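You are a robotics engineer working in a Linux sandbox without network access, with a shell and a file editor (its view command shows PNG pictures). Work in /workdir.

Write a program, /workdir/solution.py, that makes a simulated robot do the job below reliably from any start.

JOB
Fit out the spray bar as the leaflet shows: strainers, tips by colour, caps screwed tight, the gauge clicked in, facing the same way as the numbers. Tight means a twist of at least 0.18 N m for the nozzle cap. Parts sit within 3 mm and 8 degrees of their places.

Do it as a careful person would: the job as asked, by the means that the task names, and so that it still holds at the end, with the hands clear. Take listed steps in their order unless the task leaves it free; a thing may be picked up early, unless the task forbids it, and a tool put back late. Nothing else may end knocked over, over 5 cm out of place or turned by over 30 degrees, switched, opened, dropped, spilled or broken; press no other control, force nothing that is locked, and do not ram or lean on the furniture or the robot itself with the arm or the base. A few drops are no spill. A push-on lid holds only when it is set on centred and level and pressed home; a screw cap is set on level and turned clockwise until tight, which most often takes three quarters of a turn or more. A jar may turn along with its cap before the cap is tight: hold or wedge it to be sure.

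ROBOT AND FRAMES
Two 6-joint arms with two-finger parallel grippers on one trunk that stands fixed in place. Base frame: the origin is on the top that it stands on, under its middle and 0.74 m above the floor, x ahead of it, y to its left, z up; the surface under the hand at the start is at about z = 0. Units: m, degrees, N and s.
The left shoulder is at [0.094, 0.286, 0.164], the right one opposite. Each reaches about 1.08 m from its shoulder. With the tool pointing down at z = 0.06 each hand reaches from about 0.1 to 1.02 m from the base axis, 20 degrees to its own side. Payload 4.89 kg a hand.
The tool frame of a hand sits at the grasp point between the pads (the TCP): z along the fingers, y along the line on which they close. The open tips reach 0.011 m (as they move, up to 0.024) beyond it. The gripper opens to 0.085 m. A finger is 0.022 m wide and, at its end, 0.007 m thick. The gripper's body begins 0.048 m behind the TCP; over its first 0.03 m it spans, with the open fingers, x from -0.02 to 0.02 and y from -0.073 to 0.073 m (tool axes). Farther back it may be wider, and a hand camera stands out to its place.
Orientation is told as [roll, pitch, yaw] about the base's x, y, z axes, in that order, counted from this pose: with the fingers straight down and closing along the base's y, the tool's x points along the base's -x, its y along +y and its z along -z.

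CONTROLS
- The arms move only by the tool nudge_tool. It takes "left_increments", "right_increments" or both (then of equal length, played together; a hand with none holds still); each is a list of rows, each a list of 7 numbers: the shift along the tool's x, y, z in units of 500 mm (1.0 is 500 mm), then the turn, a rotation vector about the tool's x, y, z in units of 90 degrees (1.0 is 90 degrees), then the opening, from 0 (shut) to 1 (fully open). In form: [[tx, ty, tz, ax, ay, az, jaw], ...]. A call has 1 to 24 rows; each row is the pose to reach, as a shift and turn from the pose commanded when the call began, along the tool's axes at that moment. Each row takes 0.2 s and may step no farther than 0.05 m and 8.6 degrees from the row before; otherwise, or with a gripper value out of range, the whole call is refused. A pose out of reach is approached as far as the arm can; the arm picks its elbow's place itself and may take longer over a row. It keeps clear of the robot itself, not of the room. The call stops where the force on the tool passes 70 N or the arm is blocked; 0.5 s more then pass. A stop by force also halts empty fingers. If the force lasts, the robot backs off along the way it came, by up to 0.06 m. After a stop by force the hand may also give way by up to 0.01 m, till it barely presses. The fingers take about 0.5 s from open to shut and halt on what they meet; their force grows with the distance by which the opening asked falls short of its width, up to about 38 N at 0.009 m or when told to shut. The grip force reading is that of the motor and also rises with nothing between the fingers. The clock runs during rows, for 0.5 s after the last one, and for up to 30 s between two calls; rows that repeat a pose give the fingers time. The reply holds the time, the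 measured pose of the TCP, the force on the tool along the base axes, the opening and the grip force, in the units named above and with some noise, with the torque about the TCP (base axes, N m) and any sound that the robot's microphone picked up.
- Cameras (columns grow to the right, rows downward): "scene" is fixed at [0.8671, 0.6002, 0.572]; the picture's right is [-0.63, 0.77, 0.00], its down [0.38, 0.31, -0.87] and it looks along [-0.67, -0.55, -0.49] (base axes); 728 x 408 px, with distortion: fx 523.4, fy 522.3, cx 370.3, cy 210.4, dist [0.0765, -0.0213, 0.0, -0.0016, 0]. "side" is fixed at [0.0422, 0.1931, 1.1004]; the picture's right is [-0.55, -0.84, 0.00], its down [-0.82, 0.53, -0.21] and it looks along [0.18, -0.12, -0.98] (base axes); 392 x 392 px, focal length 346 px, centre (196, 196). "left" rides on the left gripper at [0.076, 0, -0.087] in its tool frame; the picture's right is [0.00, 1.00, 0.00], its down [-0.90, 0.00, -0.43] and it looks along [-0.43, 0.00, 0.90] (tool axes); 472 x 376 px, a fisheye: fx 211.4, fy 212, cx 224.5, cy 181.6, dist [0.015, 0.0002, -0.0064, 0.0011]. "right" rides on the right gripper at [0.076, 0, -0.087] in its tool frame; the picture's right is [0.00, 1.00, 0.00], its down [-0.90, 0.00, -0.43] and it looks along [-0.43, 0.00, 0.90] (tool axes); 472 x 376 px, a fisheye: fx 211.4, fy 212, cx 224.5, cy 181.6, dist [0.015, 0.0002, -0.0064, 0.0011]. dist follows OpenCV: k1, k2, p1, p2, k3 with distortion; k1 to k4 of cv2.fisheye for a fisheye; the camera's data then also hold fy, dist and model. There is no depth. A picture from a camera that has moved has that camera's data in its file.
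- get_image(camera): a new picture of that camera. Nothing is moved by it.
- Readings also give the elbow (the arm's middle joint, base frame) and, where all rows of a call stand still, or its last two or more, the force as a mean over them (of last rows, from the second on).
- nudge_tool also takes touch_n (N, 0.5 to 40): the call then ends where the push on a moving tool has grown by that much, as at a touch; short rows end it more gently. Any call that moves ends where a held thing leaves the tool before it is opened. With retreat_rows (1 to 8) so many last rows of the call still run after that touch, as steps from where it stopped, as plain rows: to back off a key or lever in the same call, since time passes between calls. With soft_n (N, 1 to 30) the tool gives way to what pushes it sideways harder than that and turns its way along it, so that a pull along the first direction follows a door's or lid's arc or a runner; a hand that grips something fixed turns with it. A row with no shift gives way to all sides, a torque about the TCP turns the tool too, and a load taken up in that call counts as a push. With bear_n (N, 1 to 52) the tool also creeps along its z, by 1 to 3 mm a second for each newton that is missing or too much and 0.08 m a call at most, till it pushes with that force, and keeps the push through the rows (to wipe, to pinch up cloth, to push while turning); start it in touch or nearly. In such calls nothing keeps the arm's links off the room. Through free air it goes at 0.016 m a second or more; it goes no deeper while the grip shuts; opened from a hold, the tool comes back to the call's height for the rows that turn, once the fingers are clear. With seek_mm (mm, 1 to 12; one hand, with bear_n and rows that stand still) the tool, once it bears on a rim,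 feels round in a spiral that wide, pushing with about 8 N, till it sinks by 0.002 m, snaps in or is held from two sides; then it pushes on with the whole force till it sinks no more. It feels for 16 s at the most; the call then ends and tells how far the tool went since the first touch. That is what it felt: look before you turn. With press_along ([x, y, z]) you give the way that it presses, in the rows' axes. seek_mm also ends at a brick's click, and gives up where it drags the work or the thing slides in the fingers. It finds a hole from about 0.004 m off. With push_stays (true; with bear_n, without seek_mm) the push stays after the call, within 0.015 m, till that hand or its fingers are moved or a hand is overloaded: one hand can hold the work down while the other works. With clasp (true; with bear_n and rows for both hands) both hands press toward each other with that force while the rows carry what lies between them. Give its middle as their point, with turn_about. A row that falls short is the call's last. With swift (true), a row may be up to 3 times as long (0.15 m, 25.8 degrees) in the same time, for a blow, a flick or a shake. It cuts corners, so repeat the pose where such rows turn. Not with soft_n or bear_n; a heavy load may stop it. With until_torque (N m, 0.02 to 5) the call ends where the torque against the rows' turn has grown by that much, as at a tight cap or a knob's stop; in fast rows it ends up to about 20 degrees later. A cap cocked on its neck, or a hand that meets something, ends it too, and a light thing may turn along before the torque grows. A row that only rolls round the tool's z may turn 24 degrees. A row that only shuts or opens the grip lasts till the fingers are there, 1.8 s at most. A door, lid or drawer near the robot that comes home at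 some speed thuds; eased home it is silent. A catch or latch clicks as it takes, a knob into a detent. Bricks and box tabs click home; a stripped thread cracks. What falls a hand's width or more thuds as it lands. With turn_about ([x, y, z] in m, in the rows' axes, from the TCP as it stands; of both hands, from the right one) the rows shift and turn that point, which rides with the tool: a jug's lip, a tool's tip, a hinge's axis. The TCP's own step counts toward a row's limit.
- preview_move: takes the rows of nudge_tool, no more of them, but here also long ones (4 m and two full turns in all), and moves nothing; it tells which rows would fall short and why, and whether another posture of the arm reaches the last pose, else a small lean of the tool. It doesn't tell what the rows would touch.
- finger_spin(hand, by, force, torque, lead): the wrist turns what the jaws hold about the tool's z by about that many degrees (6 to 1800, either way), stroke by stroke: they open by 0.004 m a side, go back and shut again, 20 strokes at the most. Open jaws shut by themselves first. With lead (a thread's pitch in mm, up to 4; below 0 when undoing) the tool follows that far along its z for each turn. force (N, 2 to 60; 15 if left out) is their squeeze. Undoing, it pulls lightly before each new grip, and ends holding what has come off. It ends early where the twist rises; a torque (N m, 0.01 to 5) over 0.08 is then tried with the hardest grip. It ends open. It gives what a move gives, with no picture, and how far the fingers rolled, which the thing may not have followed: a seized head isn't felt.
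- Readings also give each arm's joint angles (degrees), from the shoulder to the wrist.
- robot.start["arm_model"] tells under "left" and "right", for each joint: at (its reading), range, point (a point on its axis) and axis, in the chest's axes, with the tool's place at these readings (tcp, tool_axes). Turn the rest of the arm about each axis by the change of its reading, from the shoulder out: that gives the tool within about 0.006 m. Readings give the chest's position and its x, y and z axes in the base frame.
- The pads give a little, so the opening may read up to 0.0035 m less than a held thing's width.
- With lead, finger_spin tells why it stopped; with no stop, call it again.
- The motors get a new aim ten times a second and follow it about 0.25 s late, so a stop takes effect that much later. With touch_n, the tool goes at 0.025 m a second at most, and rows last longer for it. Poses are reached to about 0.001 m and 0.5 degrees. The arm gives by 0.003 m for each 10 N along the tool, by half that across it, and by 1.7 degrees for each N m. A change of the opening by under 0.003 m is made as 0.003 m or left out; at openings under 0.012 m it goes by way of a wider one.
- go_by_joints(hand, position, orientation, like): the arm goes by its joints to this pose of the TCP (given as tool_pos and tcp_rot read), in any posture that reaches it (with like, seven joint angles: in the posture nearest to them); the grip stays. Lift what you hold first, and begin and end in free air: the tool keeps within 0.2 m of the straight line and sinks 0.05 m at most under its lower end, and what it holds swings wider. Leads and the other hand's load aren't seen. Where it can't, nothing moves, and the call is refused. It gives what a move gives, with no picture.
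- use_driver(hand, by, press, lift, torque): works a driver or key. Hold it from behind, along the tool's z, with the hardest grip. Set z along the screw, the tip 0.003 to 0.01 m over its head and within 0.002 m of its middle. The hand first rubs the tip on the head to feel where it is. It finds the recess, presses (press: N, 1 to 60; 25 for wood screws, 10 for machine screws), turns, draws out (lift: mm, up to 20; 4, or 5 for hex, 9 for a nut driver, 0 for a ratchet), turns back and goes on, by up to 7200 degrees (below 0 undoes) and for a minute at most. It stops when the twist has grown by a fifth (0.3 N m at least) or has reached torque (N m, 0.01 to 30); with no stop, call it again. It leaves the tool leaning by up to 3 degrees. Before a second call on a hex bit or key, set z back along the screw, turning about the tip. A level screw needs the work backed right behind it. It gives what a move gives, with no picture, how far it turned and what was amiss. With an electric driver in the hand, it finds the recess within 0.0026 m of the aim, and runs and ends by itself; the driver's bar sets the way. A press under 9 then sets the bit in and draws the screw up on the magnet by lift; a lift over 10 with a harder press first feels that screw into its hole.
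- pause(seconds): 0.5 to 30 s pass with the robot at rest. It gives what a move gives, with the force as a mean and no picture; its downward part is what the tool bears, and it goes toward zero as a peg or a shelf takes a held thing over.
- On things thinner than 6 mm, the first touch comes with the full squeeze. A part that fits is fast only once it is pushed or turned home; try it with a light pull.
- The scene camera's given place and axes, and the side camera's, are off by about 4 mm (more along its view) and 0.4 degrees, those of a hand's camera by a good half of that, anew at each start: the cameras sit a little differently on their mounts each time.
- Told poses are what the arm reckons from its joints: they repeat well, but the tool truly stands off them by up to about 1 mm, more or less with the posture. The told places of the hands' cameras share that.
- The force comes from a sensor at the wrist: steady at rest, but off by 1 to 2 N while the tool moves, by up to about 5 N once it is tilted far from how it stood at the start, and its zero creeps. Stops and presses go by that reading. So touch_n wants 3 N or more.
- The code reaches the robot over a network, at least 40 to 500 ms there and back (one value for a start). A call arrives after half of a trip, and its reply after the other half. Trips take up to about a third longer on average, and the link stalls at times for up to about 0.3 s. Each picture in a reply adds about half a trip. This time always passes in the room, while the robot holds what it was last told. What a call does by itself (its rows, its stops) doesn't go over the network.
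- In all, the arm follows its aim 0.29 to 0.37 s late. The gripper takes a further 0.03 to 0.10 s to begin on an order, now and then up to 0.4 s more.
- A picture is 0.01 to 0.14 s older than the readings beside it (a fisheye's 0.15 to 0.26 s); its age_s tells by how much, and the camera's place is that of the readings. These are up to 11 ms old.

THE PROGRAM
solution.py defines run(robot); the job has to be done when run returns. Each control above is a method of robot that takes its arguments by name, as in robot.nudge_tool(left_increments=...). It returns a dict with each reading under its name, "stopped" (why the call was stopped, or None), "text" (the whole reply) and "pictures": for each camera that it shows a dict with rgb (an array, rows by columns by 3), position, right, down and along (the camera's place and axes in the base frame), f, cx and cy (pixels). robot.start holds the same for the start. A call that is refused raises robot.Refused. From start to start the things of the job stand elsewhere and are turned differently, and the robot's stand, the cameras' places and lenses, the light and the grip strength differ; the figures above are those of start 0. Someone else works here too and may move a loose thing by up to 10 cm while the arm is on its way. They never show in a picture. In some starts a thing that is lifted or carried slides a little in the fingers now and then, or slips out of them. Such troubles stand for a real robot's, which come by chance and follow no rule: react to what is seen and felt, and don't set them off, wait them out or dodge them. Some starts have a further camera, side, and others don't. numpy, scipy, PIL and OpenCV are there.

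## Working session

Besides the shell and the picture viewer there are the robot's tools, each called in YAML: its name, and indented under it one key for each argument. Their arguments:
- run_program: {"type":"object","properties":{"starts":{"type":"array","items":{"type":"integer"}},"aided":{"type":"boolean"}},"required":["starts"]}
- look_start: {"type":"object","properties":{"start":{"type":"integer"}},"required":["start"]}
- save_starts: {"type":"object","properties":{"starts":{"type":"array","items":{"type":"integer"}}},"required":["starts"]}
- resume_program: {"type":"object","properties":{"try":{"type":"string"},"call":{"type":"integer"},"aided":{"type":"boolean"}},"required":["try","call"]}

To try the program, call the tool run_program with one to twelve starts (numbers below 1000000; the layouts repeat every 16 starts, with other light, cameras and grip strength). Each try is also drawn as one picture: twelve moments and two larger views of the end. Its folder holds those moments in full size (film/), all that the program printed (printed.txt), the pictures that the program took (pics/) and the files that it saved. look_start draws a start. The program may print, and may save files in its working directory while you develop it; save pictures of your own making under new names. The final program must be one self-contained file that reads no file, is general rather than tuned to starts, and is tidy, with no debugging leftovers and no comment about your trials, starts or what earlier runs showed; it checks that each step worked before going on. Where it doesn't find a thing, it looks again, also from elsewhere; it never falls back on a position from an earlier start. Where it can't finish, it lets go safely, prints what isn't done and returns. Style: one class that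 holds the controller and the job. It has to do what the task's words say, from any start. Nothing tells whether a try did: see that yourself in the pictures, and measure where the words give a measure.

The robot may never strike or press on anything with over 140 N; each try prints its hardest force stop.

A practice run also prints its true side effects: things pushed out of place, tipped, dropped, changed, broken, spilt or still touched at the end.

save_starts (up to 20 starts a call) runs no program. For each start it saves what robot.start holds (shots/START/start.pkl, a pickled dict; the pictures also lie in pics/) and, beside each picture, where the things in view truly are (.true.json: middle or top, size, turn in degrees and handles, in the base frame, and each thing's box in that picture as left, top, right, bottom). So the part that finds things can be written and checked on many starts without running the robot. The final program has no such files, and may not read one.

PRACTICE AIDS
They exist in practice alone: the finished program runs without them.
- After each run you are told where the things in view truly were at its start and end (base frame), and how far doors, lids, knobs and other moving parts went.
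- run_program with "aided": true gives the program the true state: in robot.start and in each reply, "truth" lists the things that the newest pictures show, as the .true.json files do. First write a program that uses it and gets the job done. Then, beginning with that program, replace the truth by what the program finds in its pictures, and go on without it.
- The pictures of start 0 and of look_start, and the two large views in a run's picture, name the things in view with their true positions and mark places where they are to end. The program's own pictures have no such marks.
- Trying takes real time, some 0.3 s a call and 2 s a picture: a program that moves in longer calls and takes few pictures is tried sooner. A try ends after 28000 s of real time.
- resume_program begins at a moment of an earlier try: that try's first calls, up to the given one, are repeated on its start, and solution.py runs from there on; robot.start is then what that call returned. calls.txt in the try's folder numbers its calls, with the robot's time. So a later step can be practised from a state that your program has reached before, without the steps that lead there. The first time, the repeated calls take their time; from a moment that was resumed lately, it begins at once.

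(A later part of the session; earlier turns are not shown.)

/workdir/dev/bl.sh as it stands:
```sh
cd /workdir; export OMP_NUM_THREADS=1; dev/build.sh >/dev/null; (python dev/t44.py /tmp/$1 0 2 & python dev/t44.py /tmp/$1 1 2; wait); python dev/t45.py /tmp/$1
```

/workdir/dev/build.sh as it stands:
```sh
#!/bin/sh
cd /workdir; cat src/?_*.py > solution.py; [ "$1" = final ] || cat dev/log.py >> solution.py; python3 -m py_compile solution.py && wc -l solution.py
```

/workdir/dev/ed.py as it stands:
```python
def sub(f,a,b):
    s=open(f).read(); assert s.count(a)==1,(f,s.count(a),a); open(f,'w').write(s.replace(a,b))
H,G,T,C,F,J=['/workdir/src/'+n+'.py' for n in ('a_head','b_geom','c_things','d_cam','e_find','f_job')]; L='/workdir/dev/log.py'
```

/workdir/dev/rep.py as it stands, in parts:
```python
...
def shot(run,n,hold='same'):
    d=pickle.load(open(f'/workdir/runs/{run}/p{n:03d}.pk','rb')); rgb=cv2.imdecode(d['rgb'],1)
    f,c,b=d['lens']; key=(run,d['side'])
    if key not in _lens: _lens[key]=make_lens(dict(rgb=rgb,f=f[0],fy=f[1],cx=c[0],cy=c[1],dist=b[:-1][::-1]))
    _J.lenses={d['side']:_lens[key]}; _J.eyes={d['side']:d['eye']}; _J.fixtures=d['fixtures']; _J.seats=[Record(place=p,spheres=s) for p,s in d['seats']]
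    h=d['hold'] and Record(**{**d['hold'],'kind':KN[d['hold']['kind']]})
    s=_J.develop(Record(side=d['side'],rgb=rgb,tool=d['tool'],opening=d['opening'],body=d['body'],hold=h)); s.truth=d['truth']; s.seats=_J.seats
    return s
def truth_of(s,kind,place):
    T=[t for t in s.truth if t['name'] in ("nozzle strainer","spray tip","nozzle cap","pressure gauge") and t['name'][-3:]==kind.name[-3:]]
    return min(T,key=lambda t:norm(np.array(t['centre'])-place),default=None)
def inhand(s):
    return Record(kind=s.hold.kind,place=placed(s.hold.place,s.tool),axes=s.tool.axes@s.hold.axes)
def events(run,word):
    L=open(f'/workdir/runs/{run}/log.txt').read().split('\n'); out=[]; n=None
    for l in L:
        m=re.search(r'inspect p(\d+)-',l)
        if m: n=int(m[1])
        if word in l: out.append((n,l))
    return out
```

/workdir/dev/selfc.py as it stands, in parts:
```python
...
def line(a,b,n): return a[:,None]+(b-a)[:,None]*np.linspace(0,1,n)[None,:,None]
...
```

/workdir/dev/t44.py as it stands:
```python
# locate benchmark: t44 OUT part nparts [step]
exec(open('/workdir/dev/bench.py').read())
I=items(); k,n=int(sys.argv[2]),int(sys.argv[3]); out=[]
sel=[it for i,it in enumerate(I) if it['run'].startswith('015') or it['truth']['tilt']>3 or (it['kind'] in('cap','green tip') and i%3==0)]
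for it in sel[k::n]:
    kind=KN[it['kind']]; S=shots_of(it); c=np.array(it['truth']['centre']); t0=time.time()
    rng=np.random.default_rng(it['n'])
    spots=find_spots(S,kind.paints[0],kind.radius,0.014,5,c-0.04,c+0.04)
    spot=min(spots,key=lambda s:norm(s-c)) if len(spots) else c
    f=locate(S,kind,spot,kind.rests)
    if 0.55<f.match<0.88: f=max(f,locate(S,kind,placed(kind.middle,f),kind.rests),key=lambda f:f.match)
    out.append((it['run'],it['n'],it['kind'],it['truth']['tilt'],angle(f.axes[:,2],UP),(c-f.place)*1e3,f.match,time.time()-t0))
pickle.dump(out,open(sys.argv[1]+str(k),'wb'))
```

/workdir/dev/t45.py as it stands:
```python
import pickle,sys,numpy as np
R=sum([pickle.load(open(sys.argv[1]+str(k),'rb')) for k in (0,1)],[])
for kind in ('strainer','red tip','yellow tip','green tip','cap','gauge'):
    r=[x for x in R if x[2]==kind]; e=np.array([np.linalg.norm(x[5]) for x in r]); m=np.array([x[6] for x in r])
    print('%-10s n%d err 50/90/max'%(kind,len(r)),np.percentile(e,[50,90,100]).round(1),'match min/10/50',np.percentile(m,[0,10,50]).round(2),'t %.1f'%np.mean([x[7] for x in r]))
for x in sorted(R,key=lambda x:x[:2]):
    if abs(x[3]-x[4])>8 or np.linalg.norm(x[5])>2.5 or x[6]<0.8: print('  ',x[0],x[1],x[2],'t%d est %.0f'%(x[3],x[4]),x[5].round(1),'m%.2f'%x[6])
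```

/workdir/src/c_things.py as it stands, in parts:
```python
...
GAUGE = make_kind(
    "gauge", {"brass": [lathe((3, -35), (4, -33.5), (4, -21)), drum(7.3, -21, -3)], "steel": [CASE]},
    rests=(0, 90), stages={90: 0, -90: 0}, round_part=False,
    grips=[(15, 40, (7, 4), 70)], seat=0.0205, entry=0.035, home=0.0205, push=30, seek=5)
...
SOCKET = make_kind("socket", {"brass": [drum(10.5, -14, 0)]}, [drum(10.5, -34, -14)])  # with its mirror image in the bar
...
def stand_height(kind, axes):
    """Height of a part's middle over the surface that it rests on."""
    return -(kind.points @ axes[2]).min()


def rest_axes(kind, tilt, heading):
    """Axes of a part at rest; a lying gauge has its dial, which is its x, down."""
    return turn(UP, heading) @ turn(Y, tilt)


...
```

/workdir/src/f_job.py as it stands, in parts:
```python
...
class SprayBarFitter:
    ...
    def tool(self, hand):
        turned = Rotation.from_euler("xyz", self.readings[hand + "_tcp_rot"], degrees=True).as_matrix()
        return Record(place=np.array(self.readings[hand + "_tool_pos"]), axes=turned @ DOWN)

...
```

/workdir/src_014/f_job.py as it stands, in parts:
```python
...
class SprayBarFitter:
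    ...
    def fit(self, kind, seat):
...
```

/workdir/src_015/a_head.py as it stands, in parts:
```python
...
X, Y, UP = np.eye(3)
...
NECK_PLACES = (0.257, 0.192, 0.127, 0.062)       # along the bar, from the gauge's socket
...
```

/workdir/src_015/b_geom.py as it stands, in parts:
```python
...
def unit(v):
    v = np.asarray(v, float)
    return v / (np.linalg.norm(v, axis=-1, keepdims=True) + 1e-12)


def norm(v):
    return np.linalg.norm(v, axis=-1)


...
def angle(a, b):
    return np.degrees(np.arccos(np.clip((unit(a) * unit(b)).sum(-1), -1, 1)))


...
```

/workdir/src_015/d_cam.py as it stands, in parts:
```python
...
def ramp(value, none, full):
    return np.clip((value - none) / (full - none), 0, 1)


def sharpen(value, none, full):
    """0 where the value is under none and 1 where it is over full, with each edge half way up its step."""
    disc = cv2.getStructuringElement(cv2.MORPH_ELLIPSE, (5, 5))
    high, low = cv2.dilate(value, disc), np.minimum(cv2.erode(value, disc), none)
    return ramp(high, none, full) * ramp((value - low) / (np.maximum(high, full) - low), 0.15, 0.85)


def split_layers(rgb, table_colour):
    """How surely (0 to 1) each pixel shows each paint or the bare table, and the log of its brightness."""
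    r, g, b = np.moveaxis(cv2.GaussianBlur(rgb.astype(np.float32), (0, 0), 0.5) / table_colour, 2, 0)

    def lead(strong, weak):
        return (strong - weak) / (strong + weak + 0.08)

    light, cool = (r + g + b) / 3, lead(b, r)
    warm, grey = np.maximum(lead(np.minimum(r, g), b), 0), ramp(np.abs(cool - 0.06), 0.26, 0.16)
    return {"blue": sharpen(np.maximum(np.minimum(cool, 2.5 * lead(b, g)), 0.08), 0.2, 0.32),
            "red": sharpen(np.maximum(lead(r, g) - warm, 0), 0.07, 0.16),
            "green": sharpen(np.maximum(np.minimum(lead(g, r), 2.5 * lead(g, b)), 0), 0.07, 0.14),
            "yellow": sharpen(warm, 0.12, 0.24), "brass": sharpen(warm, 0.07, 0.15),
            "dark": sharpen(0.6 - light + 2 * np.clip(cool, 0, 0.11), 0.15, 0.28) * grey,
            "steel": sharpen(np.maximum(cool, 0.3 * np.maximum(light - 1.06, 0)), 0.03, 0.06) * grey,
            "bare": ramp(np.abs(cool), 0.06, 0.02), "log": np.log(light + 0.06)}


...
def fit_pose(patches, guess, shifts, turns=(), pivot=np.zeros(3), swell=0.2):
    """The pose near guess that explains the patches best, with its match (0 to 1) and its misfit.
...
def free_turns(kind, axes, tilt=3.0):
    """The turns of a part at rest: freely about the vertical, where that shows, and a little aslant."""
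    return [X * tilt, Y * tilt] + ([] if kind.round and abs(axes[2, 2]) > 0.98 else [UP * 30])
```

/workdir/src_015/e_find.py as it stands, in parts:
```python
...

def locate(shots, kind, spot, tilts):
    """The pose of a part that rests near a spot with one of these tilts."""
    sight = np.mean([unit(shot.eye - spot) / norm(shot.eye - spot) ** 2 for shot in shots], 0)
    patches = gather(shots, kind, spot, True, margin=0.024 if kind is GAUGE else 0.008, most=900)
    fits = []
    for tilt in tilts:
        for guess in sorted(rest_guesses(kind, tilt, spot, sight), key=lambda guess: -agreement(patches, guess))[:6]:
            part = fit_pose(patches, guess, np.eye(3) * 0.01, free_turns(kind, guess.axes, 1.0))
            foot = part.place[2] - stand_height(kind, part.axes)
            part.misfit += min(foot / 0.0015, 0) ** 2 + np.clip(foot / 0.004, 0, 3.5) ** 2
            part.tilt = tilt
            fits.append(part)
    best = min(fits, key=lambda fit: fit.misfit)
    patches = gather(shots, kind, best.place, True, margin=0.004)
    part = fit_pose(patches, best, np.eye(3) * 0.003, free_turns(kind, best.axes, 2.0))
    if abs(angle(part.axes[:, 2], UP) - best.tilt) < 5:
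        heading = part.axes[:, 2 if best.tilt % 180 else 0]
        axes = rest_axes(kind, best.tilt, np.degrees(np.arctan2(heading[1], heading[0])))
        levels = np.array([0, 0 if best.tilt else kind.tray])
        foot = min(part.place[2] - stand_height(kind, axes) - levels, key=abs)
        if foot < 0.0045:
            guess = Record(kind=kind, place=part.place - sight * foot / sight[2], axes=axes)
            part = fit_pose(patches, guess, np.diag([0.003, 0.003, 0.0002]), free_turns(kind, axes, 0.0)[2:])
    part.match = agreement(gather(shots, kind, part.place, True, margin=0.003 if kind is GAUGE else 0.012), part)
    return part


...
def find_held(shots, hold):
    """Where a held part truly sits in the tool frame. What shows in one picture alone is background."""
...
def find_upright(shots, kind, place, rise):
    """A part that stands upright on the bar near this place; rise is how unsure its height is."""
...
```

```bash
cd /workdir && python - <<'E'
exec(open('dev/ed.py').read())
sub(C,'''    high, low = cv2.dilate(value, disc), np.minimum(cv2.erode(value, disc), none)
    return ramp(high, none, full) * ramp((value - low) / (np.maximum(high, full) - low), 0.15, 0.85)
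''','''    high, low = cv2.dilate(value, disc), cv2.erode(value, disc)
    foot = np.minimum(low, none)
    edged = ramp(high, none, full) * ramp((value - foot) / (np.maximum(high, full) - foot), 0.15, 0.85)
    return np.maximum(edged, ramp(low, none, full))
''')
sub(C,"2.5 * lead(g, b)), 0), 0.07, 0.14)","2.5 * lead(g, b) + 0.1), 0), 0.07, 0.14)")
sub(C,"sharpen(0.6 - light + 2 * np.clip(cool, 0, 0.11), 0.15, 0.28)","sharpen(0.6 - light + 2.6 * np.clip(cool, 0, 0.11), 0.15, 0.28)")
sub(C,"np.maximum(cool, 0.3 * np.maximum(light - 1.06, 0)), 0.03, 0.06)","np.maximum(cool, 0.08 * ramp(rgb[..., 2] * 1.0, 220, 250)), 0.03, 0.06)")
sub(F,'''            foot = part.place[2] - stand_height(kind, part.axes)
            part.misfit += min(foot / 0.0015, 0) ** 2 + np.clip(foot / 0.004, 0, 3.5) ** 2
            part.tilt = tilt
            fits.append(part)
    best = min(fits, key=lambda fit: fit.misfit)
''','''            foot = hover(part, tilt)
            oddness = min(foot / 0.0015, 0) ** 2 + np.clip(foot / 0.004, 0, 3.5) ** 2 + 3 * (kind.round and tilt > 0)
            part.tilt, part.cost = tilt, (part.misfit + 20) * (1 + 0.04 * oddness)
            fits.append(part)
    best = min(fits, key=lambda fit: fit.cost)
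''')
sub(F,'''        axes = rest_axes(kind, best.tilt, np.degrees(np.arctan2(heading[1], heading[0])))
        levels = np.array([0, 0 if best.tilt else kind.tray])
        foot = min(part.place[2] - stand_height(kind, axes) - levels, key=abs)
        if foot < 0.0045:
            guess = Record(kind=kind, place=part.place - sight * foot / sight[2], axes=axes)
            part = fit_pose(patches, guess, np.diag([0.003, 0.003, 0.0002]), free_turns(kind, axes, 0.0)[2:])
''','''        axes = rest_axes(kind, best.tilt, np.degrees(np.arctan2(heading[1], heading[0])))
        guess = Record(kind=kind, place=part.place, axes=axes)
        if (foot := hover(guess, best.tilt)) < 0.0045:
            guess.place = part.place - sight * foot / sight[2]
            part = fit_pose(patches, guess, np.diag([0.003, 0.003, 0.0002]), free_turns(kind, axes, 0.0)[2:])
''')
sub(F,'''def locate(shots, kind, spot, tilts):''','''def hover(part, tilt):
    """How far a part is above the table or, if it stands upright, above its tray."""
    foot = part.place[2] - stand_height(part.kind, part.axes)
    return min(foot, foot - (0 if tilt else part.kind.tray), key=abs)


def locate(shots, kind, spot, tilts):''')
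E
OMP_NUM_THREADS=1 python dev/t43.py; dev/bl.sh v1
```

```text
blue 294 miss pct 50/90/99/max [0.03 0.13 0.15 0.19] stray [0.   0.   0.   0.01]
red 122 miss pct 50/90/99/max [0.02 0.04 0.07 0.08] stray [0. 0. 0. 0.]
yellow 54 miss pct 50/90/99/max [0.06 0.12 0.18 0.19] stray [0. 0. 0. 0.]
green 77 miss pct 50/90/99/max [0.02 0.05 0.32 0.33] stray [0.   0.   0.01 0.02]
   miss 0.33 014_start34 68 [0.72 0.77 0.76] [ 97. 112. 102.] [135. 145. 135.]
   miss 0.31 014_start34 86 [0.72 0.78 0.76] [ 96. 113. 102.] [134. 144. 134.]
dark 350 miss pct 50/90/99/max [0.   0.02 0.33 0.82] stray [0.   0.02 0.12 0.24]
   miss 0.82 013_start22 117 [0.84 0.8  0.74] [46. 51. 56.] [55. 64. 76.]
   miss 0.35 015_start53 66 [0.59 0.63 0.78] [73. 81. 89.] [124. 128. 114.]
   miss 0.33 015_start53 89 [0.59 0.64 0.78] [79. 88. 96.] [133. 138. 123.]
   miss 0.33 015_start53 93 [0.59 0.64 0.78] [78. 88. 95.] [133. 137. 122.]
   miss 0.33 015_start53 62 [0.59 0.64 0.78] [74. 82. 90.] [125. 129. 115.]
   stray 0.24 014_start44 98 [0.19 0.22 0.28] [165. 178. 169.]
   stray 0.16 015_start51 72 [0.34 0.34 0.34] [144. 157. 149.]
   stray 0.14 015_start49 55 [0.4  0.42 0.48] [156. 160. 149.]
   stray 0.14 013_start17 80 [0.37 0.4  0.46] [172. 180. 166.]
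brass 48 miss pct 50/90/99/max [0.02 0.15 1.   1.  ] stray [0. 0. 0. 0.]
   miss 1.00 015_start54 79 [1.49 1.54 1.68] [221. 231. 225.] [148. 150. 134.]
   miss 1.00 015_start54 80 [1.43 1.5  1.69] [185. 193. 189.] [129. 129. 112.]
   miss 0.38 015_start50 83 [0.9  0.81 0.62] [131. 121.  88.] [145. 149. 142.]
   miss 0.27 015_start50 87 [0.94 0.84 0.66] [117. 109.  81.] [125. 129. 123.]
steel 50 miss pct 50/90/99/max [0.03 0.08 0.91 0.92] stray [0.   0.01 0.12 0.14]
   miss 0.92 015_start54 79 [1.01 0.98 0.9 ] [149. 147. 121.] [148. 150. 134.]
   miss 0.90 015_start54 80 [1.02 1.01 0.82] [132. 130.  92.] [129. 129. 112.]
   miss 0.77 013_start27 93 [1.46 1.43 1.57] [223. 223. 224.] [153. 156. 143.]
   stray 0.14 015_start54 79 [1.34 1.38 1.51] [148. 150. 134.]
   stray 0.11 015_start54 80 [1.44 1.5  1.69] [129. 129. 112.]
strainer   n86 err 50/90/max [0.7 1.3 7.9] match min/10/50 [0.92 0.95 0.97] t 1.1
red tip    n56 err 50/90/max [0.6 1.1 3. ] match min/10/50 [0.94 0.96 0.97] t 1.4
yellow tip n45 err 50/90/max [0.9 1.7 2.8] match min/10/50 [0.92 0.93 0.96] t 1.4
green tip  n82 err 50/90/max [0.8 1.3 2.7] match min/10/50 [0.89 0.94 0.96] t 1.4
cap        n103 err 50/90/max [ 0.7  3.2 16.5] match min/10/50 [0.77 0.92 0.98] t 0.3
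gauge      n26 err 50/90/max [1.2 2.8 3.3] match min/10/50 [0.82 0.96 0.98] t 3.2
   013_start23 105 cap t0 est 0 [ 1.2  1.2 -7.4] m0.99
   013_start23 141 cap t0 est 0 [ 0.5  0.1 -7.3] m0.99
   013_start23 147 cap t90 est 92 [ 1.1 -1.4 -4. ] m0.99
   013_start25 77 gauge t90 est 90 [-2.3  2.4  0.1] m0.95
   013_start27 37 red tip t41 est 0 [-0.2 -2.7 -1. ] m0.96
   013_start27 57 green tip t41 est 0 [-2.2 -1.2 -1. ] m0.94
   014_start32 97 cap t90 est 90 [-1.   1.9 -3.3] m0.84
   014_start32 99 cap t90 est 0 [2.7 0.9 3.2] m0.89
   014_start32 101 cap t90 est 0 [1.7 1.1 3.5] m0.81
   014_start32 103 cap t97 est 90 [-1.6  2.1 -2.3] m0.82
   014_start32 105 cap t97 est 0 [-1.5  1.1 -3.2] m0.92
   014_start32 111 cap t90 est 87 [-14.3  -2.5  -7.9] m0.77
   014_start32 113 cap t90 est 87 [-10.3  -4.4 -10.3] m0.82
   014_start32 149 cap t90 est 90 [-8.  -5.  -9.2] m0.81
   014_start36 61 red tip t40 est 108 [ 1.  -0.7  1.9] m0.94
   014_start36 63 red tip t40 est 108 [-1.3 -1.6  2.1] m0.94
   014_start38 23 strainer t38 est 0 [7.9 0.2 1.1] m0.98
   014_start38 59 yellow tip t40 est 108 [-0.   2.1  1.9] m0.93
   014_start39 43 yellow tip t40 est 0 [ 1.  -0.9 -1. ] m0.92
   014_start43 57 red tip t41 est 0 [-0.4 -1.6 -1. ] m0.96
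   014_start43 99 gauge t90 est 90 [0.7 2.5 0.1] m0.98
   015_start50 83 gauge t90 est 90 [-2.6  2.1  0.1] m0.97
   015_start50 87 gauge t90 est 90 [-2.4  2.   0.1] m0.97
```

```bash
cd /workdir && python - <<'E'
exec(open('dev/ed.py').read())
sub(F,"+ 3 * (kind.round and tilt > 0)","+ (kind.round and tilt > 0)")
E
for r in runs/013_* runs/015_*; do echo "--- $r"; awk '/== gauge/{f=1} f' $r/log.txt | grep -E "plan|held d|upright socket|lowered|since the first|fast|TOUCH" | grep -v STAGE | tail -8 | grep -v "TOUCH" | sed -e 's/stopped in row 2 (.* hand): it sank and bears again, or is held from two sides;/SANK/' -e 's/the .* tool went since the first touch://' | cut -c11-170 | grep -v "^ *fast"| tail -5; done
```

```text
--- runs/013_start17
   plan right c5.1(0.9 2.3 2.0) lean-60 w40 tilt 30>60 
   held d (-0.1 -0.0 -0.1) turn [ 0.1 -0.3  0.1] m0.46 tilt 0.1 TRUE-old(tool) (-0.5 0.4 0.7) t0 y-90
   upright socket (301.1 -122.0 74.4) m0.93 d (2.7 0.2 -0.1) 
     > SANK   [-0.0007, 0.0002, -0.0138]|heard: snap F [1.2, 0.2, 0.0] op 0.04
   lowered short -3.2 F [1.2, 0.2, 0.0]
--- runs/013_start18
--- runs/013_start19
   plan right c1.0(0.7 0.3 0.1) lean0 w40 tilt 15>15 
   held d (-0.2 0.2 0.0) turn [-0.9 -0.5  0. ] m0.75 tilt 1.0 TRUE-old(tool) (-2.0 0.3 0.0) t2 y-84
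   upright socket (300.2 -171.5 74.4) m0.92 d (-0.1 0.9 -0.1) 
     > SANK   [0.0002, -0.0007, -0.0117]|heard: snap F [0.2, -0.3, 1.1] op 0.0387
   lowered short -2.1 F [0.2, -0.3, 1.1]
--- runs/013_start20
--- runs/013_start22
--- runs/013_start23
--- runs/013_start25
   plan right c5.6(2.7 1.6 1.3) lean-50 w40 tilt 40>50 
   held d (0.0 -0.0 0.0) turn [0. 0. 0.] m0.00 tilt 0.2 TRUE-old(tool) (-2.2 -0.3 2.3) t0 y-90
   upright socket (248.9 -172.4 74.5) m0.94 d (0.6 0.8 -0.0) 
     > SANK   [0.0011, 0.0, -0.0146]|heard: snap F [2.5, 0.4, 1.9] op 0.04
   lowered short -1.0 F [2.5, 0.4, 1.9]
--- runs/013_start27
   plan right c5.2(2.1 1.8 1.4) lean-50 w40 tilt 40>52 
   held d (-0.0 0.0 0.0) turn [-0.  0. -0.] m0.00 tilt 0.1 TRUE-old(tool) (-1.3 -0.4 0.7) t1 y-90
   upright socket (299.4 -222.4 74.3) m0.91 d (-0.3 -0.3 -0.2) 
     > SANK   [0.0007, -0.0001, -0.011]|heard: snap F [-1.7, 0.9, 0.6] op 0.0387
   lowered short 0.6 F [-1.7, 0.9, 0.6]
--- runs/013_start28
--- runs/013_start29
   plan right c4.8(1.9 1.6 1.3) lean-50 w40 tilt 40>50 
   held d (0.0 0.0 0.0) turn [-0.  0. -0.] m0.00 tilt 0.3 TRUE-old(tool) (-1.8 -0.3 0.8) t1 y-90
   upright socket (299.6 -172.7 74.6) m0.93 d (0.5 0.8 0.1) 
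     > SANK   [0.0003, 0.0006, -0.0129]|heard: snap F [0.4, 1.0, 0.8] op 0.04
   lowered short -1.4 F [0.4, 1.0, 0.8]
--- runs/013_start30
   plan right c5.4(2.3 1.8 1.4) lean-50 w40 tilt 40>52 
   held d (-0.0 0.0 0.0) turn [-0.  0. -0.] m0.00 tilt 0.2 TRUE-old(tool) (-1.7 0.1 0.2) t1 y-90
   upright socket (299.8 -173.1 74.6) m0.90 d (1.3 -0.9 0.1) 
     > SANK   [0.0015, 0.0002, -0.0109]|heard: snap F [-0.7, 1.8, 0.0] op 0.0389
   lowered short -0.0 F [-0.7, 1.8, 0.0]
--- runs/013_start31
--- runs/015_start48
--- runs/015_start49
   plan right c6.7(1.9 4.3 0.5) lean-50 w40 tilt 40>56 
   held d (0.0 0.1 -0.0) turn [-0.2  0.   0.2] m0.95 tilt 0.3 TRUE-old(tool) (0.4 0.4 0.7) t2 y-90
   upright socket (301.9 -121.7 74.2) m0.94 d (3.1 1.0 -0.3) 
   lowered short 13.4 F [-3.0, 0.0, -0.2]
     > SANK   [-0.0003, 0.0005, -0.0141]|heard: snap|stops so far: 1, the hardest at 73 N F [-2.1, 0.0, 3.4] op 0.04
--- runs/015_start50
   plan right c7.7(4.0 1.6 2.1) lean-50 w40 tilt 40>50 
   held d (0.0 0.0 0.0) turn [0. 0. 0.] m0.00 tilt 0.1 TRUE-old(tool) (-2.5 -0.3 1.9) t0 y-90
   upright socket (249.9 -222.4 74.6) m0.92 d (0.1 0.5 0.1) 
   lowered short 12.9 F [0.6, -0.5, 0.4]
     > SANK   [0.001, 0.0005, -0.0114]|heard: snap F [-0.8, -0.3, 2.0] op 0.04
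--- runs/015_start51
   plan right c1.0(0.6 0.3 0.1) lean0 w40 tilt 15>15 
   held d (0.0 -0.0 0.0) turn [ 0.   0.1 -0. ] m0.79 tilt 0.4 TRUE-old(tool) (0.9 -0.4 0.6) t1 y-90
   upright socket (299.9 -172.0 74.5) m0.92 d (0.9 0.2 0.0) 
   lowered short 10.6 F [0.6, 2.4, -0.4]
     > SANK   [0.0002, 0.0003, -0.0103]|heard: snap F [0.2, 3.2, 1.7] op 0.0389
--- runs/015_start52
   plan right c7.0(1.8 3.5 1.6) lean-40 w40 tilt 50>57 
   held d (0.1 -0.0 0.1) turn [-0.1  0.1  0.1] m0.94 tilt 0.2 TRUE-old(tool) (0.2 0.5 4.3) t1 y-91
   upright socket (302.1 -170.3 74.0) m0.95 d (1.8 1.5 -0.5) 
   lowered short 13.2 F [0.6, -0.8, 0.5]
     >   [-0.0001, -0.0003, -0.0057] F [6.4, -2.9, 8.7] op 0.0389
--- runs/015_start53
   plan right c4.9(1.7 2.0 1.2) lean-40 w40 tilt 50>48 
   held d (0.1 -0.1 0.1) turn [ 0.   0.1 -0. ] m0.95 tilt 0.2 TRUE-old(tool) (0.9 -0.4 1.5) t2 y-90
   upright socket (300.9 -171.3 74.1) m0.94 d (2.0 2.0 -0.4) 
   lowered short 11.2 F [2.1, 0.6, 0.2]
     >   [0.0006, -0.0072, -0.0069] F [-0.6, 1.0, 11.3] op 0.0391
--- runs/015_start54
   plan right c8.3(5.1 1.9 1.2) lean30 w40 tilt 60>41 
   held d (0.1 0.1 0.1) turn [-0.1  0.1  0.1] m0.94 tilt 0.2 TRUE-old(tool) (-0.1 -0.1 0.0) t2 y-90
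   upright socket (299.0 -172.4 74.3) m0.93 d (-1.2 -0.6 -0.2) 
   lowered short 12.5 F [-0.8, 0.4, -0.9]
     > SANK   [-0.0002, -0.0003, -0.013]|heard: snap F [0.7, -0.1, 0.9] op 0.0396
--- runs/015_start55
   plan right c5.0(1.9 2.6 0.5) lean-50 w40 tilt 40>56 
   held d (-0.5 -1.8 -0.8) turn [ 4.8  0.7 -5.7] m0.95 tilt 7.5 TRUE-old(tool) (-0.0 -2.1 -0.2) t9 y-90
   upright socket (300.8 -271.4 74.1) m0.95 d (1.0 1.7 -0.4) 
   lowered short 12.4 F [0.8, 1.9, 0.9]
     > SANK   [0.0013, -0.0001, -0.0072] F [1.5, 1.6, 3.0] op 0.0397
--- runs/015_start56
   plan left c6.2(1.2 4.0 1.1) lean-60 w40 tilt 30>61 
   held d (0.0 0.0 0.0) turn [-0.  0.  0.] m0.97 tilt 0.1 TRUE-old(tool) (-0.9 -0.3 -0.0) t0 y-90
   upright socket (301.3 -172.1 73.9) m0.95 d (4.4 1.2 -0.6) 
   lowered short 9.6 F [-1.4, -0.7, 0.5]
     > SANK   [-0.0005, 0.0008, -0.0139]|heard: snap F [0.0, -0.8, 2.3] op 0.0383
--- runs/015_start59
   plan right c6.7(2.4 2.0 2.3) lean-40 w40 tilt 50>48 
   held d (0.0 0.0 0.0) turn [0. 0. 0.] m0.00 tilt 0.3 TRUE-old(tool) (-1.6 0.0 1.5) t1 y-90
   upright socket (299.2 -222.9 74.5) m0.91 d (0.8 0.7 -0.0) 
   lowered short 11.6 F [0.9, 0.5, -0.5]
     > SANK   [0.001, -0.0003, -0.0112]|heard: snap F [-0.4, 0.1, 0.0] op 0.0399
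--- runs/015_start62
   plan left c5.4(1.4 1.8 2.2) lean-50 w40 tilt 40>52 
--- runs/015_start63
   plan right c5.0(2.2 1.7 1.1) lean-40 w40 tilt 50>42 
   held d (0.1 -0.1 0.1) turn [ 0.1  0.1 -0.1] m0.95 tilt 0.6 TRUE-old(tool) (-0.1 0.3 1.1) t1 y-90
   upright socket (302.3 -170.9 74.2) m0.95 d (3.1 4.3 -0.3) 
   lowered short 12.1 F [-2.0, -2.6, 0.0]
     > SANK   [-0.0009, -0.001, -0.0145]|heard: snap F [-1.6, 0.3, 2.6] op 0.0383
```

```bash
cd /workdir && grep -n "lowered" runs/015_start53/log.txt | tail -1; cat > dev/x_push.py <<'E'
import numpy as np
from scipy.spatial.transform import Rotation
DOWN=np.diag([-1.,1,-1]); H='right'
def run(robot):
    r=robot.start
    def show(tag,r):
        print(tag,r['clock'],r[H+'_tool_pos'],r[H+'_tcp_rot'],'F',r[H+'_wrist_force'],r[H+'_opening'],r['stopped'],[l for l in r['text'].split('\n') if 'heard' in l or 'went' in l])
    def truth():
        t=robot.get_image(camera=H).get('truth'); t=t if isinstance(t,list) else t['things']
        print('   ',[(x['centre'],x['tilt'],x['yaw']) for x in t if 'pressure' in x['name']])
    show('start',r); truth()
    A=Rotation.from_euler('xyz',r[H+'_tcp_rot'],degrees=True).as_matrix()@DOWN
    down=(-A[2]).tolist()
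    for k in range(2):
        r=robot.nudge_tool(**{H+'_increments':[[0]*7]*10},bear_n=30,press_along=down,**EXTRA); show('push',r); truth()
EXTRA=dict(soft_n=3)
E
cp dev/x_push.py solution.py
```

```text
246: 1249 c402   lowered short 11.2 F [2.1, 0.6, 0.2]
```

resume_program:
  try: "015_start52"
  call: 340
  aided: true

```text
start 52: the program ran to its end; ended at 1044 s after 5 calls; force stops 0; side effects: bar gauge is still touched; picture: runs/016_start52/film.png
truly, at the start (base frame, m): nozzle strainer middle [0.189, 0.394, 0.017], turned -68.0 degrees; spray tip middle [0.343, 0.198, 0.018], turned -51.0 degrees; nozzle strainer middle [0.207, 0.349, 0.017], turned -68.0 degrees; spray tip middle [0.324, 0.436, 0.012], turned 93.0 degrees; nozzle strainer middle [0.175, 0.293, 0.008], turned 143.0 degrees; spray tip middle [0.386, 0.076, 0.012], turned 179.0 degrees; nozzle strainer middle [0.18, 0.187, 0.012], turned -159.0 degrees; spray tip middle [0.508, 0.259, 0.012], turned 99.0 degrees; nozzle cap middle [0.233, -0.094, 0.01], turned 150.0 degrees; nozzle cap middle [0.283, -0.345, 0.018], turned 16.0 degrees; nozzle cap middle [0.247, -0.206, 0.01], turned -91.0 degrees; nozzle cap middle [0.344, -0.368, 0.018], turned 26.0 degrees; pressure gauge middle [0.474, -0.406, 0.011], turned 117.0 degrees; leaflet middle [0.593, -0.108, 0.133], turned -89.0 degrees; black tip block middle [0.339, 0.27, 0.006], turned -87.0 degrees; blue gauge block middle [0.425, -0.32, 0.011], turned -90.0 degrees
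truly, at the end (base frame, m): nozzle strainer middle [0.3, -0.045, 0.066], turned -175.0 degrees; spray tip middle [0.3, 0.084, 0.084], turned 113.0 degrees; nozzle strainer middle [0.3, 0.085, 0.066], turned -52.0 degrees; spray tip middle [0.299, 0.02, 0.084], turned 1.0 degrees; nozzle strainer middle [0.3, -0.11, 0.066], turned 85.0 degrees; spray tip middle [0.299, -0.045, 0.084], turned -14.0 degrees; nozzle strainer middle [0.3, 0.02, 0.066], turned -161.0 degrees; spray tip middle [0.3, -0.11, 0.084], turned 113.0 degrees; nozzle cap middle [0.3, -0.045, 0.074], turned -36.0 degrees; nozzle cap middle [0.3, 0.085, 0.074], turned 151.0 degrees; nozzle cap middle [0.3, 0.02, 0.074], turned -160.0 degrees; nozzle cap middle [0.3, -0.11, 0.074], turned 60.0 degrees; pressure gauge middle [0.301, -0.172, 0.095], turned -91.0 degrees; white kitting board middle [0.297, -0.345, 0.006], turned -102.0 degrees; blue gauge block middle [0.425, -0.32, 0.011], turned -90.0 degrees; leaflet middle [0.593, -0.108, 0.133], turned -89.0 degrees
start 1038.3 [0.3176, -0.1618, 0.1313] [52.1, -27.0, 149.2] F [0.6, -0.8, 0.5] 0.0389 stopped in row 12 (right hand): the force on the tool changed by as much as was asked; the commanded pose now lies on the row's line, as far along as the tool got []
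    [([0.301, -0.172, 0.107], 1, -91.0)]
push 1041.1 [0.3181, -0.1614, 0.1193] [53.3, -27.5, 148.7] F [1.9, 0.6, 25.5] 0.0389 None ['heard: snap']
    [([0.301, -0.172, 0.095], 2, -91.0)]
push 1044.0 [0.3181, -0.1614, 0.1191] [53.7, -27.5, 148.6] F [0.8, -0.3, 30.4] 0.0389 None []
    [([0.301, -0.172, 0.095], 2, -91.0)]
```

resume_program:
  try: "015_start55"
  call: 386
  aided: true

```text
start 55: the program ran to its end; ended at 1263 s after 5 calls; force stops 0; side effects: bar gauge is still touched; picture: runs/017_start55/film.png
truly, at the start (base frame, m): nozzle strainer middle [0.182, 0.319, 0.012], turned -113.0 degrees; spray tip middle [0.168, 0.044, 0.012], turned 176.0 degrees; nozzle strainer middle [0.14, 0.109, 0.012], turned 156.0 degrees; spray tip middle [0.243, 0.331, 0.012], turned 119.0 degrees; nozzle strainer middle [0.154, 0.198, 0.012], turned -85.0 degrees; spray tip middle [0.32, 0.106, 0.009], turned -91.0 degrees; nozzle strainer middle [0.129, 0.021, 0.012], turned -5.0 degrees; spray tip middle [0.417, 0.207, 0.009], turned 88.0 degrees; nozzle cap middle [0.075, -0.263, 0.01], turned -57.0 degrees; nozzle cap middle [0.273, -0.439, 0.018], turned -75.0 degrees; nozzle cap middle [0.336, -0.413, 0.018], turned -65.0 degrees; nozzle cap middle [0.362, -0.548, 0.01], turned 155.0 degrees; pressure gauge middle [0.539, -0.324, 0.011], turned -90.0 degrees; leaflet middle [0.582, -0.063, 0.133], turned -83.0 degrees; black tip block middle [0.359, 0.201, 0.006], turned -84.0 degrees; blue gauge block middle [0.425, -0.42, 0.011], turned -90.0 degrees
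truly, at the end (base frame, m): nozzle strainer middle [0.3, -0.145, 0.066], turned -66.0 degrees; spray tip middle [0.301, -0.015, 0.084], turned -110.0 degrees; nozzle strainer middle [0.3, -0.21, 0.066], turned -163.0 degrees; spray tip middle [0.3, -0.08, 0.084], turned 109.0 degrees; nozzle strainer middle [0.3, -0.015, 0.066], turned -51.0 degrees; spray tip middle [0.3, -0.144, 0.084], turned 9.0 degrees; nozzle strainer middle [0.3, -0.08, 0.066], turned -51.0 degrees; spray tip middle [0.301, -0.21, 0.084], turned -56.0 degrees; nozzle cap middle [0.3, -0.015, 0.074], turned 11.0 degrees; nozzle cap middle [0.3, -0.08, 0.074], turned 45.0 degrees; nozzle cap middle [0.3, -0.145, 0.074], turned -23.0 degrees; nozzle cap middle [0.3, -0.21, 0.074], turned -164.0 degrees; pressure gauge middle [0.302, -0.272, 0.095], turned -91.0 degrees; white kitting board middle [0.301, -0.406, 0.006], turned -86.0 degrees; blue gauge block middle [0.425, -0.42, 0.011], turned -90.0 degrees; leaflet middle [0.582, -0.063, 0.133], turned -83.0 degrees
start 1255.2 [0.3154, -0.2686, 0.1277] [50.5, -37.8, 143.5] F [0.8, 1.9, 0.9] 0.0397 stopped in row 13 (right hand): the force on the tool changed by as much as was asked; the commanded pose now lies on the row's line, as far along as the tool got []
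    [([0.301, -0.272, 0.107], 3, -91.0)]
push 1258.7 [0.3162, -0.2681, 0.1156] [51.5, -38.1, 142.4] F [0.9, 0.9, 25.1] 0.0397 None ['heard: snap']
    [([0.302, -0.272, 0.095], 3, -91.0)]
push 1262.3 [0.3162, -0.2681, 0.1155] [51.6, -38.1, 142.4] F [2.4, 0.5, 28.6] 0.0397 None []
    [([0.302, -0.272, 0.095], 3, -91.0)]
```

resume_program:
  try: "015_start53"
  call: 402
  aided: true

```text
start 53: the program ran to its end; ended at 1256 s after 5 calls; force stops 0; side effects: bar gauge is still touched; picture: runs/018_start53/film.png
truly, at the start (base frame, m): nozzle strainer middle [0.301, 0.429, 0.012], turned -154.0 degrees; spray tip middle [0.278, 0.175, 0.012], turned -33.0 degrees; nozzle strainer middle [0.276, 0.225, 0.012], turned 97.0 degrees; spray tip middle [0.532, 0.358, 0.012], turned -78.0 degrees; nozzle strainer middle [0.16, 0.247, 0.017], turned -68.0 degrees; spray tip middle [0.424, 0.225, 0.012], turned 74.0 degrees; nozzle strainer middle [0.177, 0.202, 0.017], turned -68.0 degrees; spray tip middle [0.542, 0.271, 0.012], turned -39.0 degrees; nozzle cap middle [0.201, -0.289, 0.018], turned -117.0 degrees; nozzle cap middle [0.181, -0.364, 0.018], turned 69.0 degrees; nozzle cap middle [0.288, -0.265, 0.01], turned 21.0 degrees; nozzle cap middle [0.414, -0.431, 0.01], turned -103.0 degrees; pressure gauge middle [0.557, -0.336, 0.011], turned 125.0 degrees; leaflet middle [0.583, 0.014, 0.133], turned -83.0 degrees; blue gauge block middle [0.425, -0.32, 0.011], turned -90.0 degrees; black tip block middle [0.345, 0.295, 0.006], turned -90.0 degrees
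truly, at the end (base frame, m): nozzle strainer middle [0.3, 0.02, 0.066], turned -120.0 degrees; spray tip middle [0.3, 0.085, 0.084], turned -49.0 degrees; nozzle strainer middle [0.3, -0.044, 0.066], turned -65.0 degrees; spray tip middle [0.3, 0.02, 0.084], turned -154.0 degrees; nozzle strainer middle [0.3, -0.11, 0.066], turned 170.0 degrees; spray tip middle [0.3, -0.044, 0.084], turned -137.0 degrees; nozzle strainer middle [0.3, 0.085, 0.066], turned -149.0 degrees; spray tip middle [0.3, -0.11, 0.084], turned -144.0 degrees; nozzle cap middle [0.3, -0.11, 0.074], turned 159.0 degrees; nozzle cap middle [0.3, 0.085, 0.074], turned -43.0 degrees; nozzle cap middle [0.3, -0.045, 0.074], turned 102.0 degrees; nozzle cap middle [0.3, 0.02, 0.074], turned 25.0 degrees; pressure gauge middle [0.3, -0.172, 0.095], turned -90.0 degrees; blue gauge block middle [0.425, -0.32, 0.011], turned -90.0 degrees; white kitting board middle [0.215, -0.331, 0.006], turned -117.0 degrees; leaflet middle [0.583, 0.014, 0.133], turned -83.0 degrees
start 1249.3 [0.3158, -0.1686, 0.1274] [37.8, -33.7, 156.3] F [2.1, 0.6, 0.2] 0.0401 stopped in row 14 (right hand): the force on the tool changed by as much as was asked; the commanded pose now lies on the row's line, as far along as the tool got []
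    [([0.3, -0.172, 0.105], 1, -91.0)]
push 1252.5 [0.3167, -0.1684, 0.1162] [39.5, -35.0, 155.4] F [-0.8, -0.5, 25.5] 0.0401 None ['heard: snap']
    [([0.3, -0.172, 0.095], 1, -90.0)]
push 1255.6 [0.3162, -0.1686, 0.1159] [39.5, -35.1, 155.4] F [1.1, 1.0, 28.6] 0.0401 None []
    [([0.3, -0.172, 0.095], 1, -90.0)]
```

```bash
cd /workdir && cat > dev/x_push.py <<'E'
import numpy as np
from scipy.spatial.transform import Rotation
DOWN=np.diag([-1.,1,-1]); H='right'
def run(robot):
    st=[robot.start]
    def show(tag,r):
        st[0]=r; t=robot.get_image(camera=H).get('truth'); t=t if isinstance(t,list) else t['things']
        print(tag,r['clock'],r[H+'_tool_pos'],r[H+'_tcp_rot'],'F',r[H+'_wrist_force'],(r['stopped'] or '')[:60],[l[-30:] for l in r['text'].split('\n') if 'heard' in l or 'went' in l],[(x['centre'],x['tilt'],x['yaw']) for x in t if 'pressure' in x['name']])
        return 'snap' in r['text']
    def A(): return Rotation.from_euler('xyz',st[0][H+'_tcp_rot'],degrees=True).as_matrix()@DOWN
    def go(v,n,**k):
        st[0]=robot.nudge_tool(**{H+'_increments':[[*(np.array(v)*min((i+1)/n,1)@A()/0.5),0,0,0,0] for i in range(n+(0 if k else 2))]},**k); return st[0]
    go([0,0,0.012],4); go([0.0035,0.0045,0],2); show('touch',go([0,0,-0.02],18,touch_n=5))
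    push=lambda: show('push',robot.nudge_tool(**{H+'_increments':[[0]*7]*10},bear_n=30,press_along=(-A()[2]).tolist(),soft_n=3))
    if not push():
        if not show('seek',robot.nudge_tool(**{H+'_increments':[[0]*7]*2},bear_n=30,press_along=(-A()[2]).tolist(),seek_mm=7)): push()
    show('pull',go([0,0,0.006],12,touch_n=8))
E
cp dev/x_push.py solution.py
```

```text
(no output)
```

resume_program:
  try: "015_start53"
  call: 402
  aided: true

```text
start 53: the program ran to its end; ended at 1284 s after 12 calls; force stops 0; side effects: bar gauge is still touched; picture: runs/019_start53/film.png
truly, at the start (base frame, m): nozzle strainer middle [0.301, 0.429, 0.012], turned -154.0 degrees; spray tip middle [0.278, 0.175, 0.012], turned -33.0 degrees; nozzle strainer middle [0.276, 0.225, 0.012], turned 97.0 degrees; spray tip middle [0.532, 0.358, 0.012], turned -78.0 degrees; nozzle strainer middle [0.16, 0.247, 0.017], turned -68.0 degrees; spray tip middle [0.424, 0.225, 0.012], turned 74.0 degrees; nozzle strainer middle [0.177, 0.202, 0.017], turned -68.0 degrees; spray tip middle [0.542, 0.271, 0.012], turned -39.0 degrees; nozzle cap middle [0.201, -0.289, 0.018], turned -117.0 degrees; nozzle cap middle [0.181, -0.364, 0.018], turned 69.0 degrees; nozzle cap middle [0.288, -0.265, 0.01], turned 21.0 degrees; nozzle cap middle [0.414, -0.431, 0.01], turned -103.0 degrees; pressure gauge middle [0.557, -0.336, 0.011], turned 125.0 degrees; leaflet middle [0.583, 0.014, 0.133], turned -83.0 degrees; blue gauge block middle [0.425, -0.32, 0.011], turned -90.0 degrees; black tip block middle [0.345, 0.295, 0.006], turned -90.0 degrees
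truly, at the end (base frame, m): spray tip middle [0.3, 0.085, 0.084], turned -49.0 degrees; spray tip middle [0.3, 0.02, 0.084], turned -154.0 degrees; spray tip middle [0.3, -0.044, 0.084], turned -137.0 degrees; spray tip middle [0.3, -0.11, 0.084], turned -144.0 degrees; nozzle cap middle [0.3, -0.11, 0.074], turned 159.0 degrees; nozzle cap middle [0.3, 0.085, 0.074], turned -43.0 degrees; nozzle cap middle [0.3, -0.045, 0.074], turned 102.0 degrees; nozzle cap middle [0.3, 0.02, 0.074], turned 25.0 degrees; pressure gauge middle [0.329, -0.148, 0.065], turned -101.0 degrees; blue gauge block middle [0.425, -0.32, 0.011], turned -90.0 degrees; white kitting board middle [0.215, -0.331, 0.006], turned -117.0 degrees; leaflet middle [0.583, 0.014, 0.133], turned -83.0 degrees; black tip block middle [0.345, 0.295, 0.006], turned -90.0 degrees
touch 1255.9 [0.3198, -0.1641, 0.1314] [37.2, -33.9, 156.6] F [1.4, 1.0, 1.4] stopped in row 11 (right hand): the force on the tool change [] [([0.304, -0.168, 0.109], 1, -91.0)]
push 1259.1 [0.3212, -0.1648, 0.1293] [40.8, -35.8, 154.8] F [2.3, -1.6, 28.0]  [] [([0.305, -0.168, 0.109], 2, -90.0)]
seek 1276.5 [0.3495, -0.1529, 0.0657] [30.3, -34.8, 163.9] F [3.3, -0.3, 5.0]  ['uch: [0.0287, 0.0119, -0.0638]'] [([0.327, -0.149, 0.069], 68, -101.0)]
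push 1279.6 [0.3515, -0.153, 0.0587] [29.1, -37.2, 164.7] F [3.9, -2.7, 26.2]  [] [([0.33, -0.148, 0.064], 77, -101.0)]
pull 1283.2 [0.3514, -0.1528, 0.0592] [29.1, -36.3, 164.7] F [6.5, -0.6, 8.2]  [] [([0.329, -0.148, 0.065], 77, -101.0)]
```

```bash
cd /workdir && cat > dev/t46.py <<'E'
exec(open('/workdir/dev/rep.py').read())
import glob
for r in sorted(glob.glob('/workdir/runs/01[35]_*')):
    run=r.split('/')[-1]; ev=events(run,'upright socket')
    if not ev: continue
    n=ev[-1][0]; S=[shot(run,n),shot(run,n+1)]; s=S[1]
    h=find_held(S,s.hold); s.hold=h; t=truth_of(s,GAUGE,s.tool.place); b=inhand(s)
    so=find_upright(S,SOCKET,s.seats[4].place,0.0007)
    N=np.array([x.place for x in s.seats[:4]]); line=np.polyfit(NECK_PLACES,N,1); nb=N.mean(0)-unit(line[0])*np.mean(NECK_PLACES)
    true=np.array([round(nb[0]/0.05)*0.05,round((nb[1]+0.022)/0.05)*0.05-0.022,0.0745])
    e=np.array(t['centre'])-b.place
    print(run,'view %.0f'%angle(s.eye-true,UP),'m%.2f'%h.match,'hand',(e*1e3).round(1),'sighted',((so.place-true)*1e3)[:2].round(1),'necks',((nb-true)*1e3)[:2].round(1),'=> off %.1f vs %.1f'%(norm((e+so.place-true)[:2])*1e3,norm((e+nb-true)[:2])*1e3),'mix %.1f'%(norm((e+(nb+so.place)/2-true)[:2])*1e3))
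E
OMP_NUM_THREADS=1 python dev/t46.py
```

```text
013_start17 view 32 m0.45 hand [-0.5  0.4 -0.7] sighted [ 1.1 -0. ] necks [-0.3  0.1] => off 0.8 vs 1.0 mix 0.5
013_start19 view 31 m0.78 hand [-2.  -0.3  0.1] sighted [0.2 0.5] necks [0.2 0. ] => off 1.8 vs 1.8 mix 1.8
013_start25 view 26 m0.00 hand [-0.4 -0.3 -3.2] sighted [-1.1 -0.4] necks [ 0.3 -0.4] => off 1.7 vs 0.7 mix 1.1
013_start27 view 21 m0.00 hand [ 0.4 -0.  -1.5] sighted [-0.5 -0.4] necks [0.7 0. ] => off 0.4 vs 1.1 mix 0.5
013_start29 view 26 m0.00 hand [ 0.5 -0.3 -1.9] sighted [-0.4 -0.7] necks [ 0.9 -0.1] => off 1.0 vs 1.5 mix 1.0
013_start30 view 21 m0.00 hand [ 0.9  0.4 -1.4] sighted [-0.2 -1.1] necks [ 0.3 -0.1] => off 1.0 vs 1.3 mix 1.0
015_start49 view 45 m0.95 hand [-0.3  0.1 -0.9] sighted [1.9 0.3] necks [-0.   0.1] => off 1.6 vs 0.4 mix 0.7
015_start50 view 27 m0.00 hand [ 0.1 -0.3 -3.1] sighted [-0.1 -0.4] necks [ 0.6 -0.1] => off 0.8 vs 0.9 mix 0.7
015_start51 view 31 m0.79 hand [ 0.8  0.2 -0.7] sighted [-0.1 -0.1] necks [-0.  -0.7] => off 0.7 vs 0.9 mix 0.7
015_start52 view 57 m0.94 hand [-2.6 -2.7 -2. ] sighted [2.1 1.7] necks [0.5 0.3] => off 1.2 vs 3.2 mix 2.2
015_start53 view 37 m0.95 hand [-0.3 -0.5 -1.6] sighted [0.9 0.7] necks [0.  0.5] => off 0.6 vs 0.3 mix 0.2
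015_start54 view 47 m0.94 hand [ 0.1 -0.1  0.3] sighted [-0.9 -0.3] necks [ 0.2 -0.2] => off 0.8 vs 0.4 mix 0.4
015_start55 view 45 m0.95 hand [-0.1 -0.1 -0.8] sighted [0.8 0.6] necks [ 0.2 -0.1] => off 0.9 vs 0.2 mix 0.5
015_start56 view 48 m0.97 hand [-0.4  0.1  0.8] sighted [ 1.3 -0.1] necks [-0.2 -0.4] => off 0.9 vs 0.7 mix 0.2
015_start59 view 19 m0.00 hand [ 0.2  1.1 -1.9] sighted [-0.9 -0.8] necks [ 1.5 -0.5] => off 0.7 vs 1.8 mix 0.7
015_start63 view 52 m0.95 hand [-0.8 -0.5 -0.5] sighted [2.3 1.1] necks [-0.2 -0.1] => off 1.6 vs 1.2 mix 0.2
```

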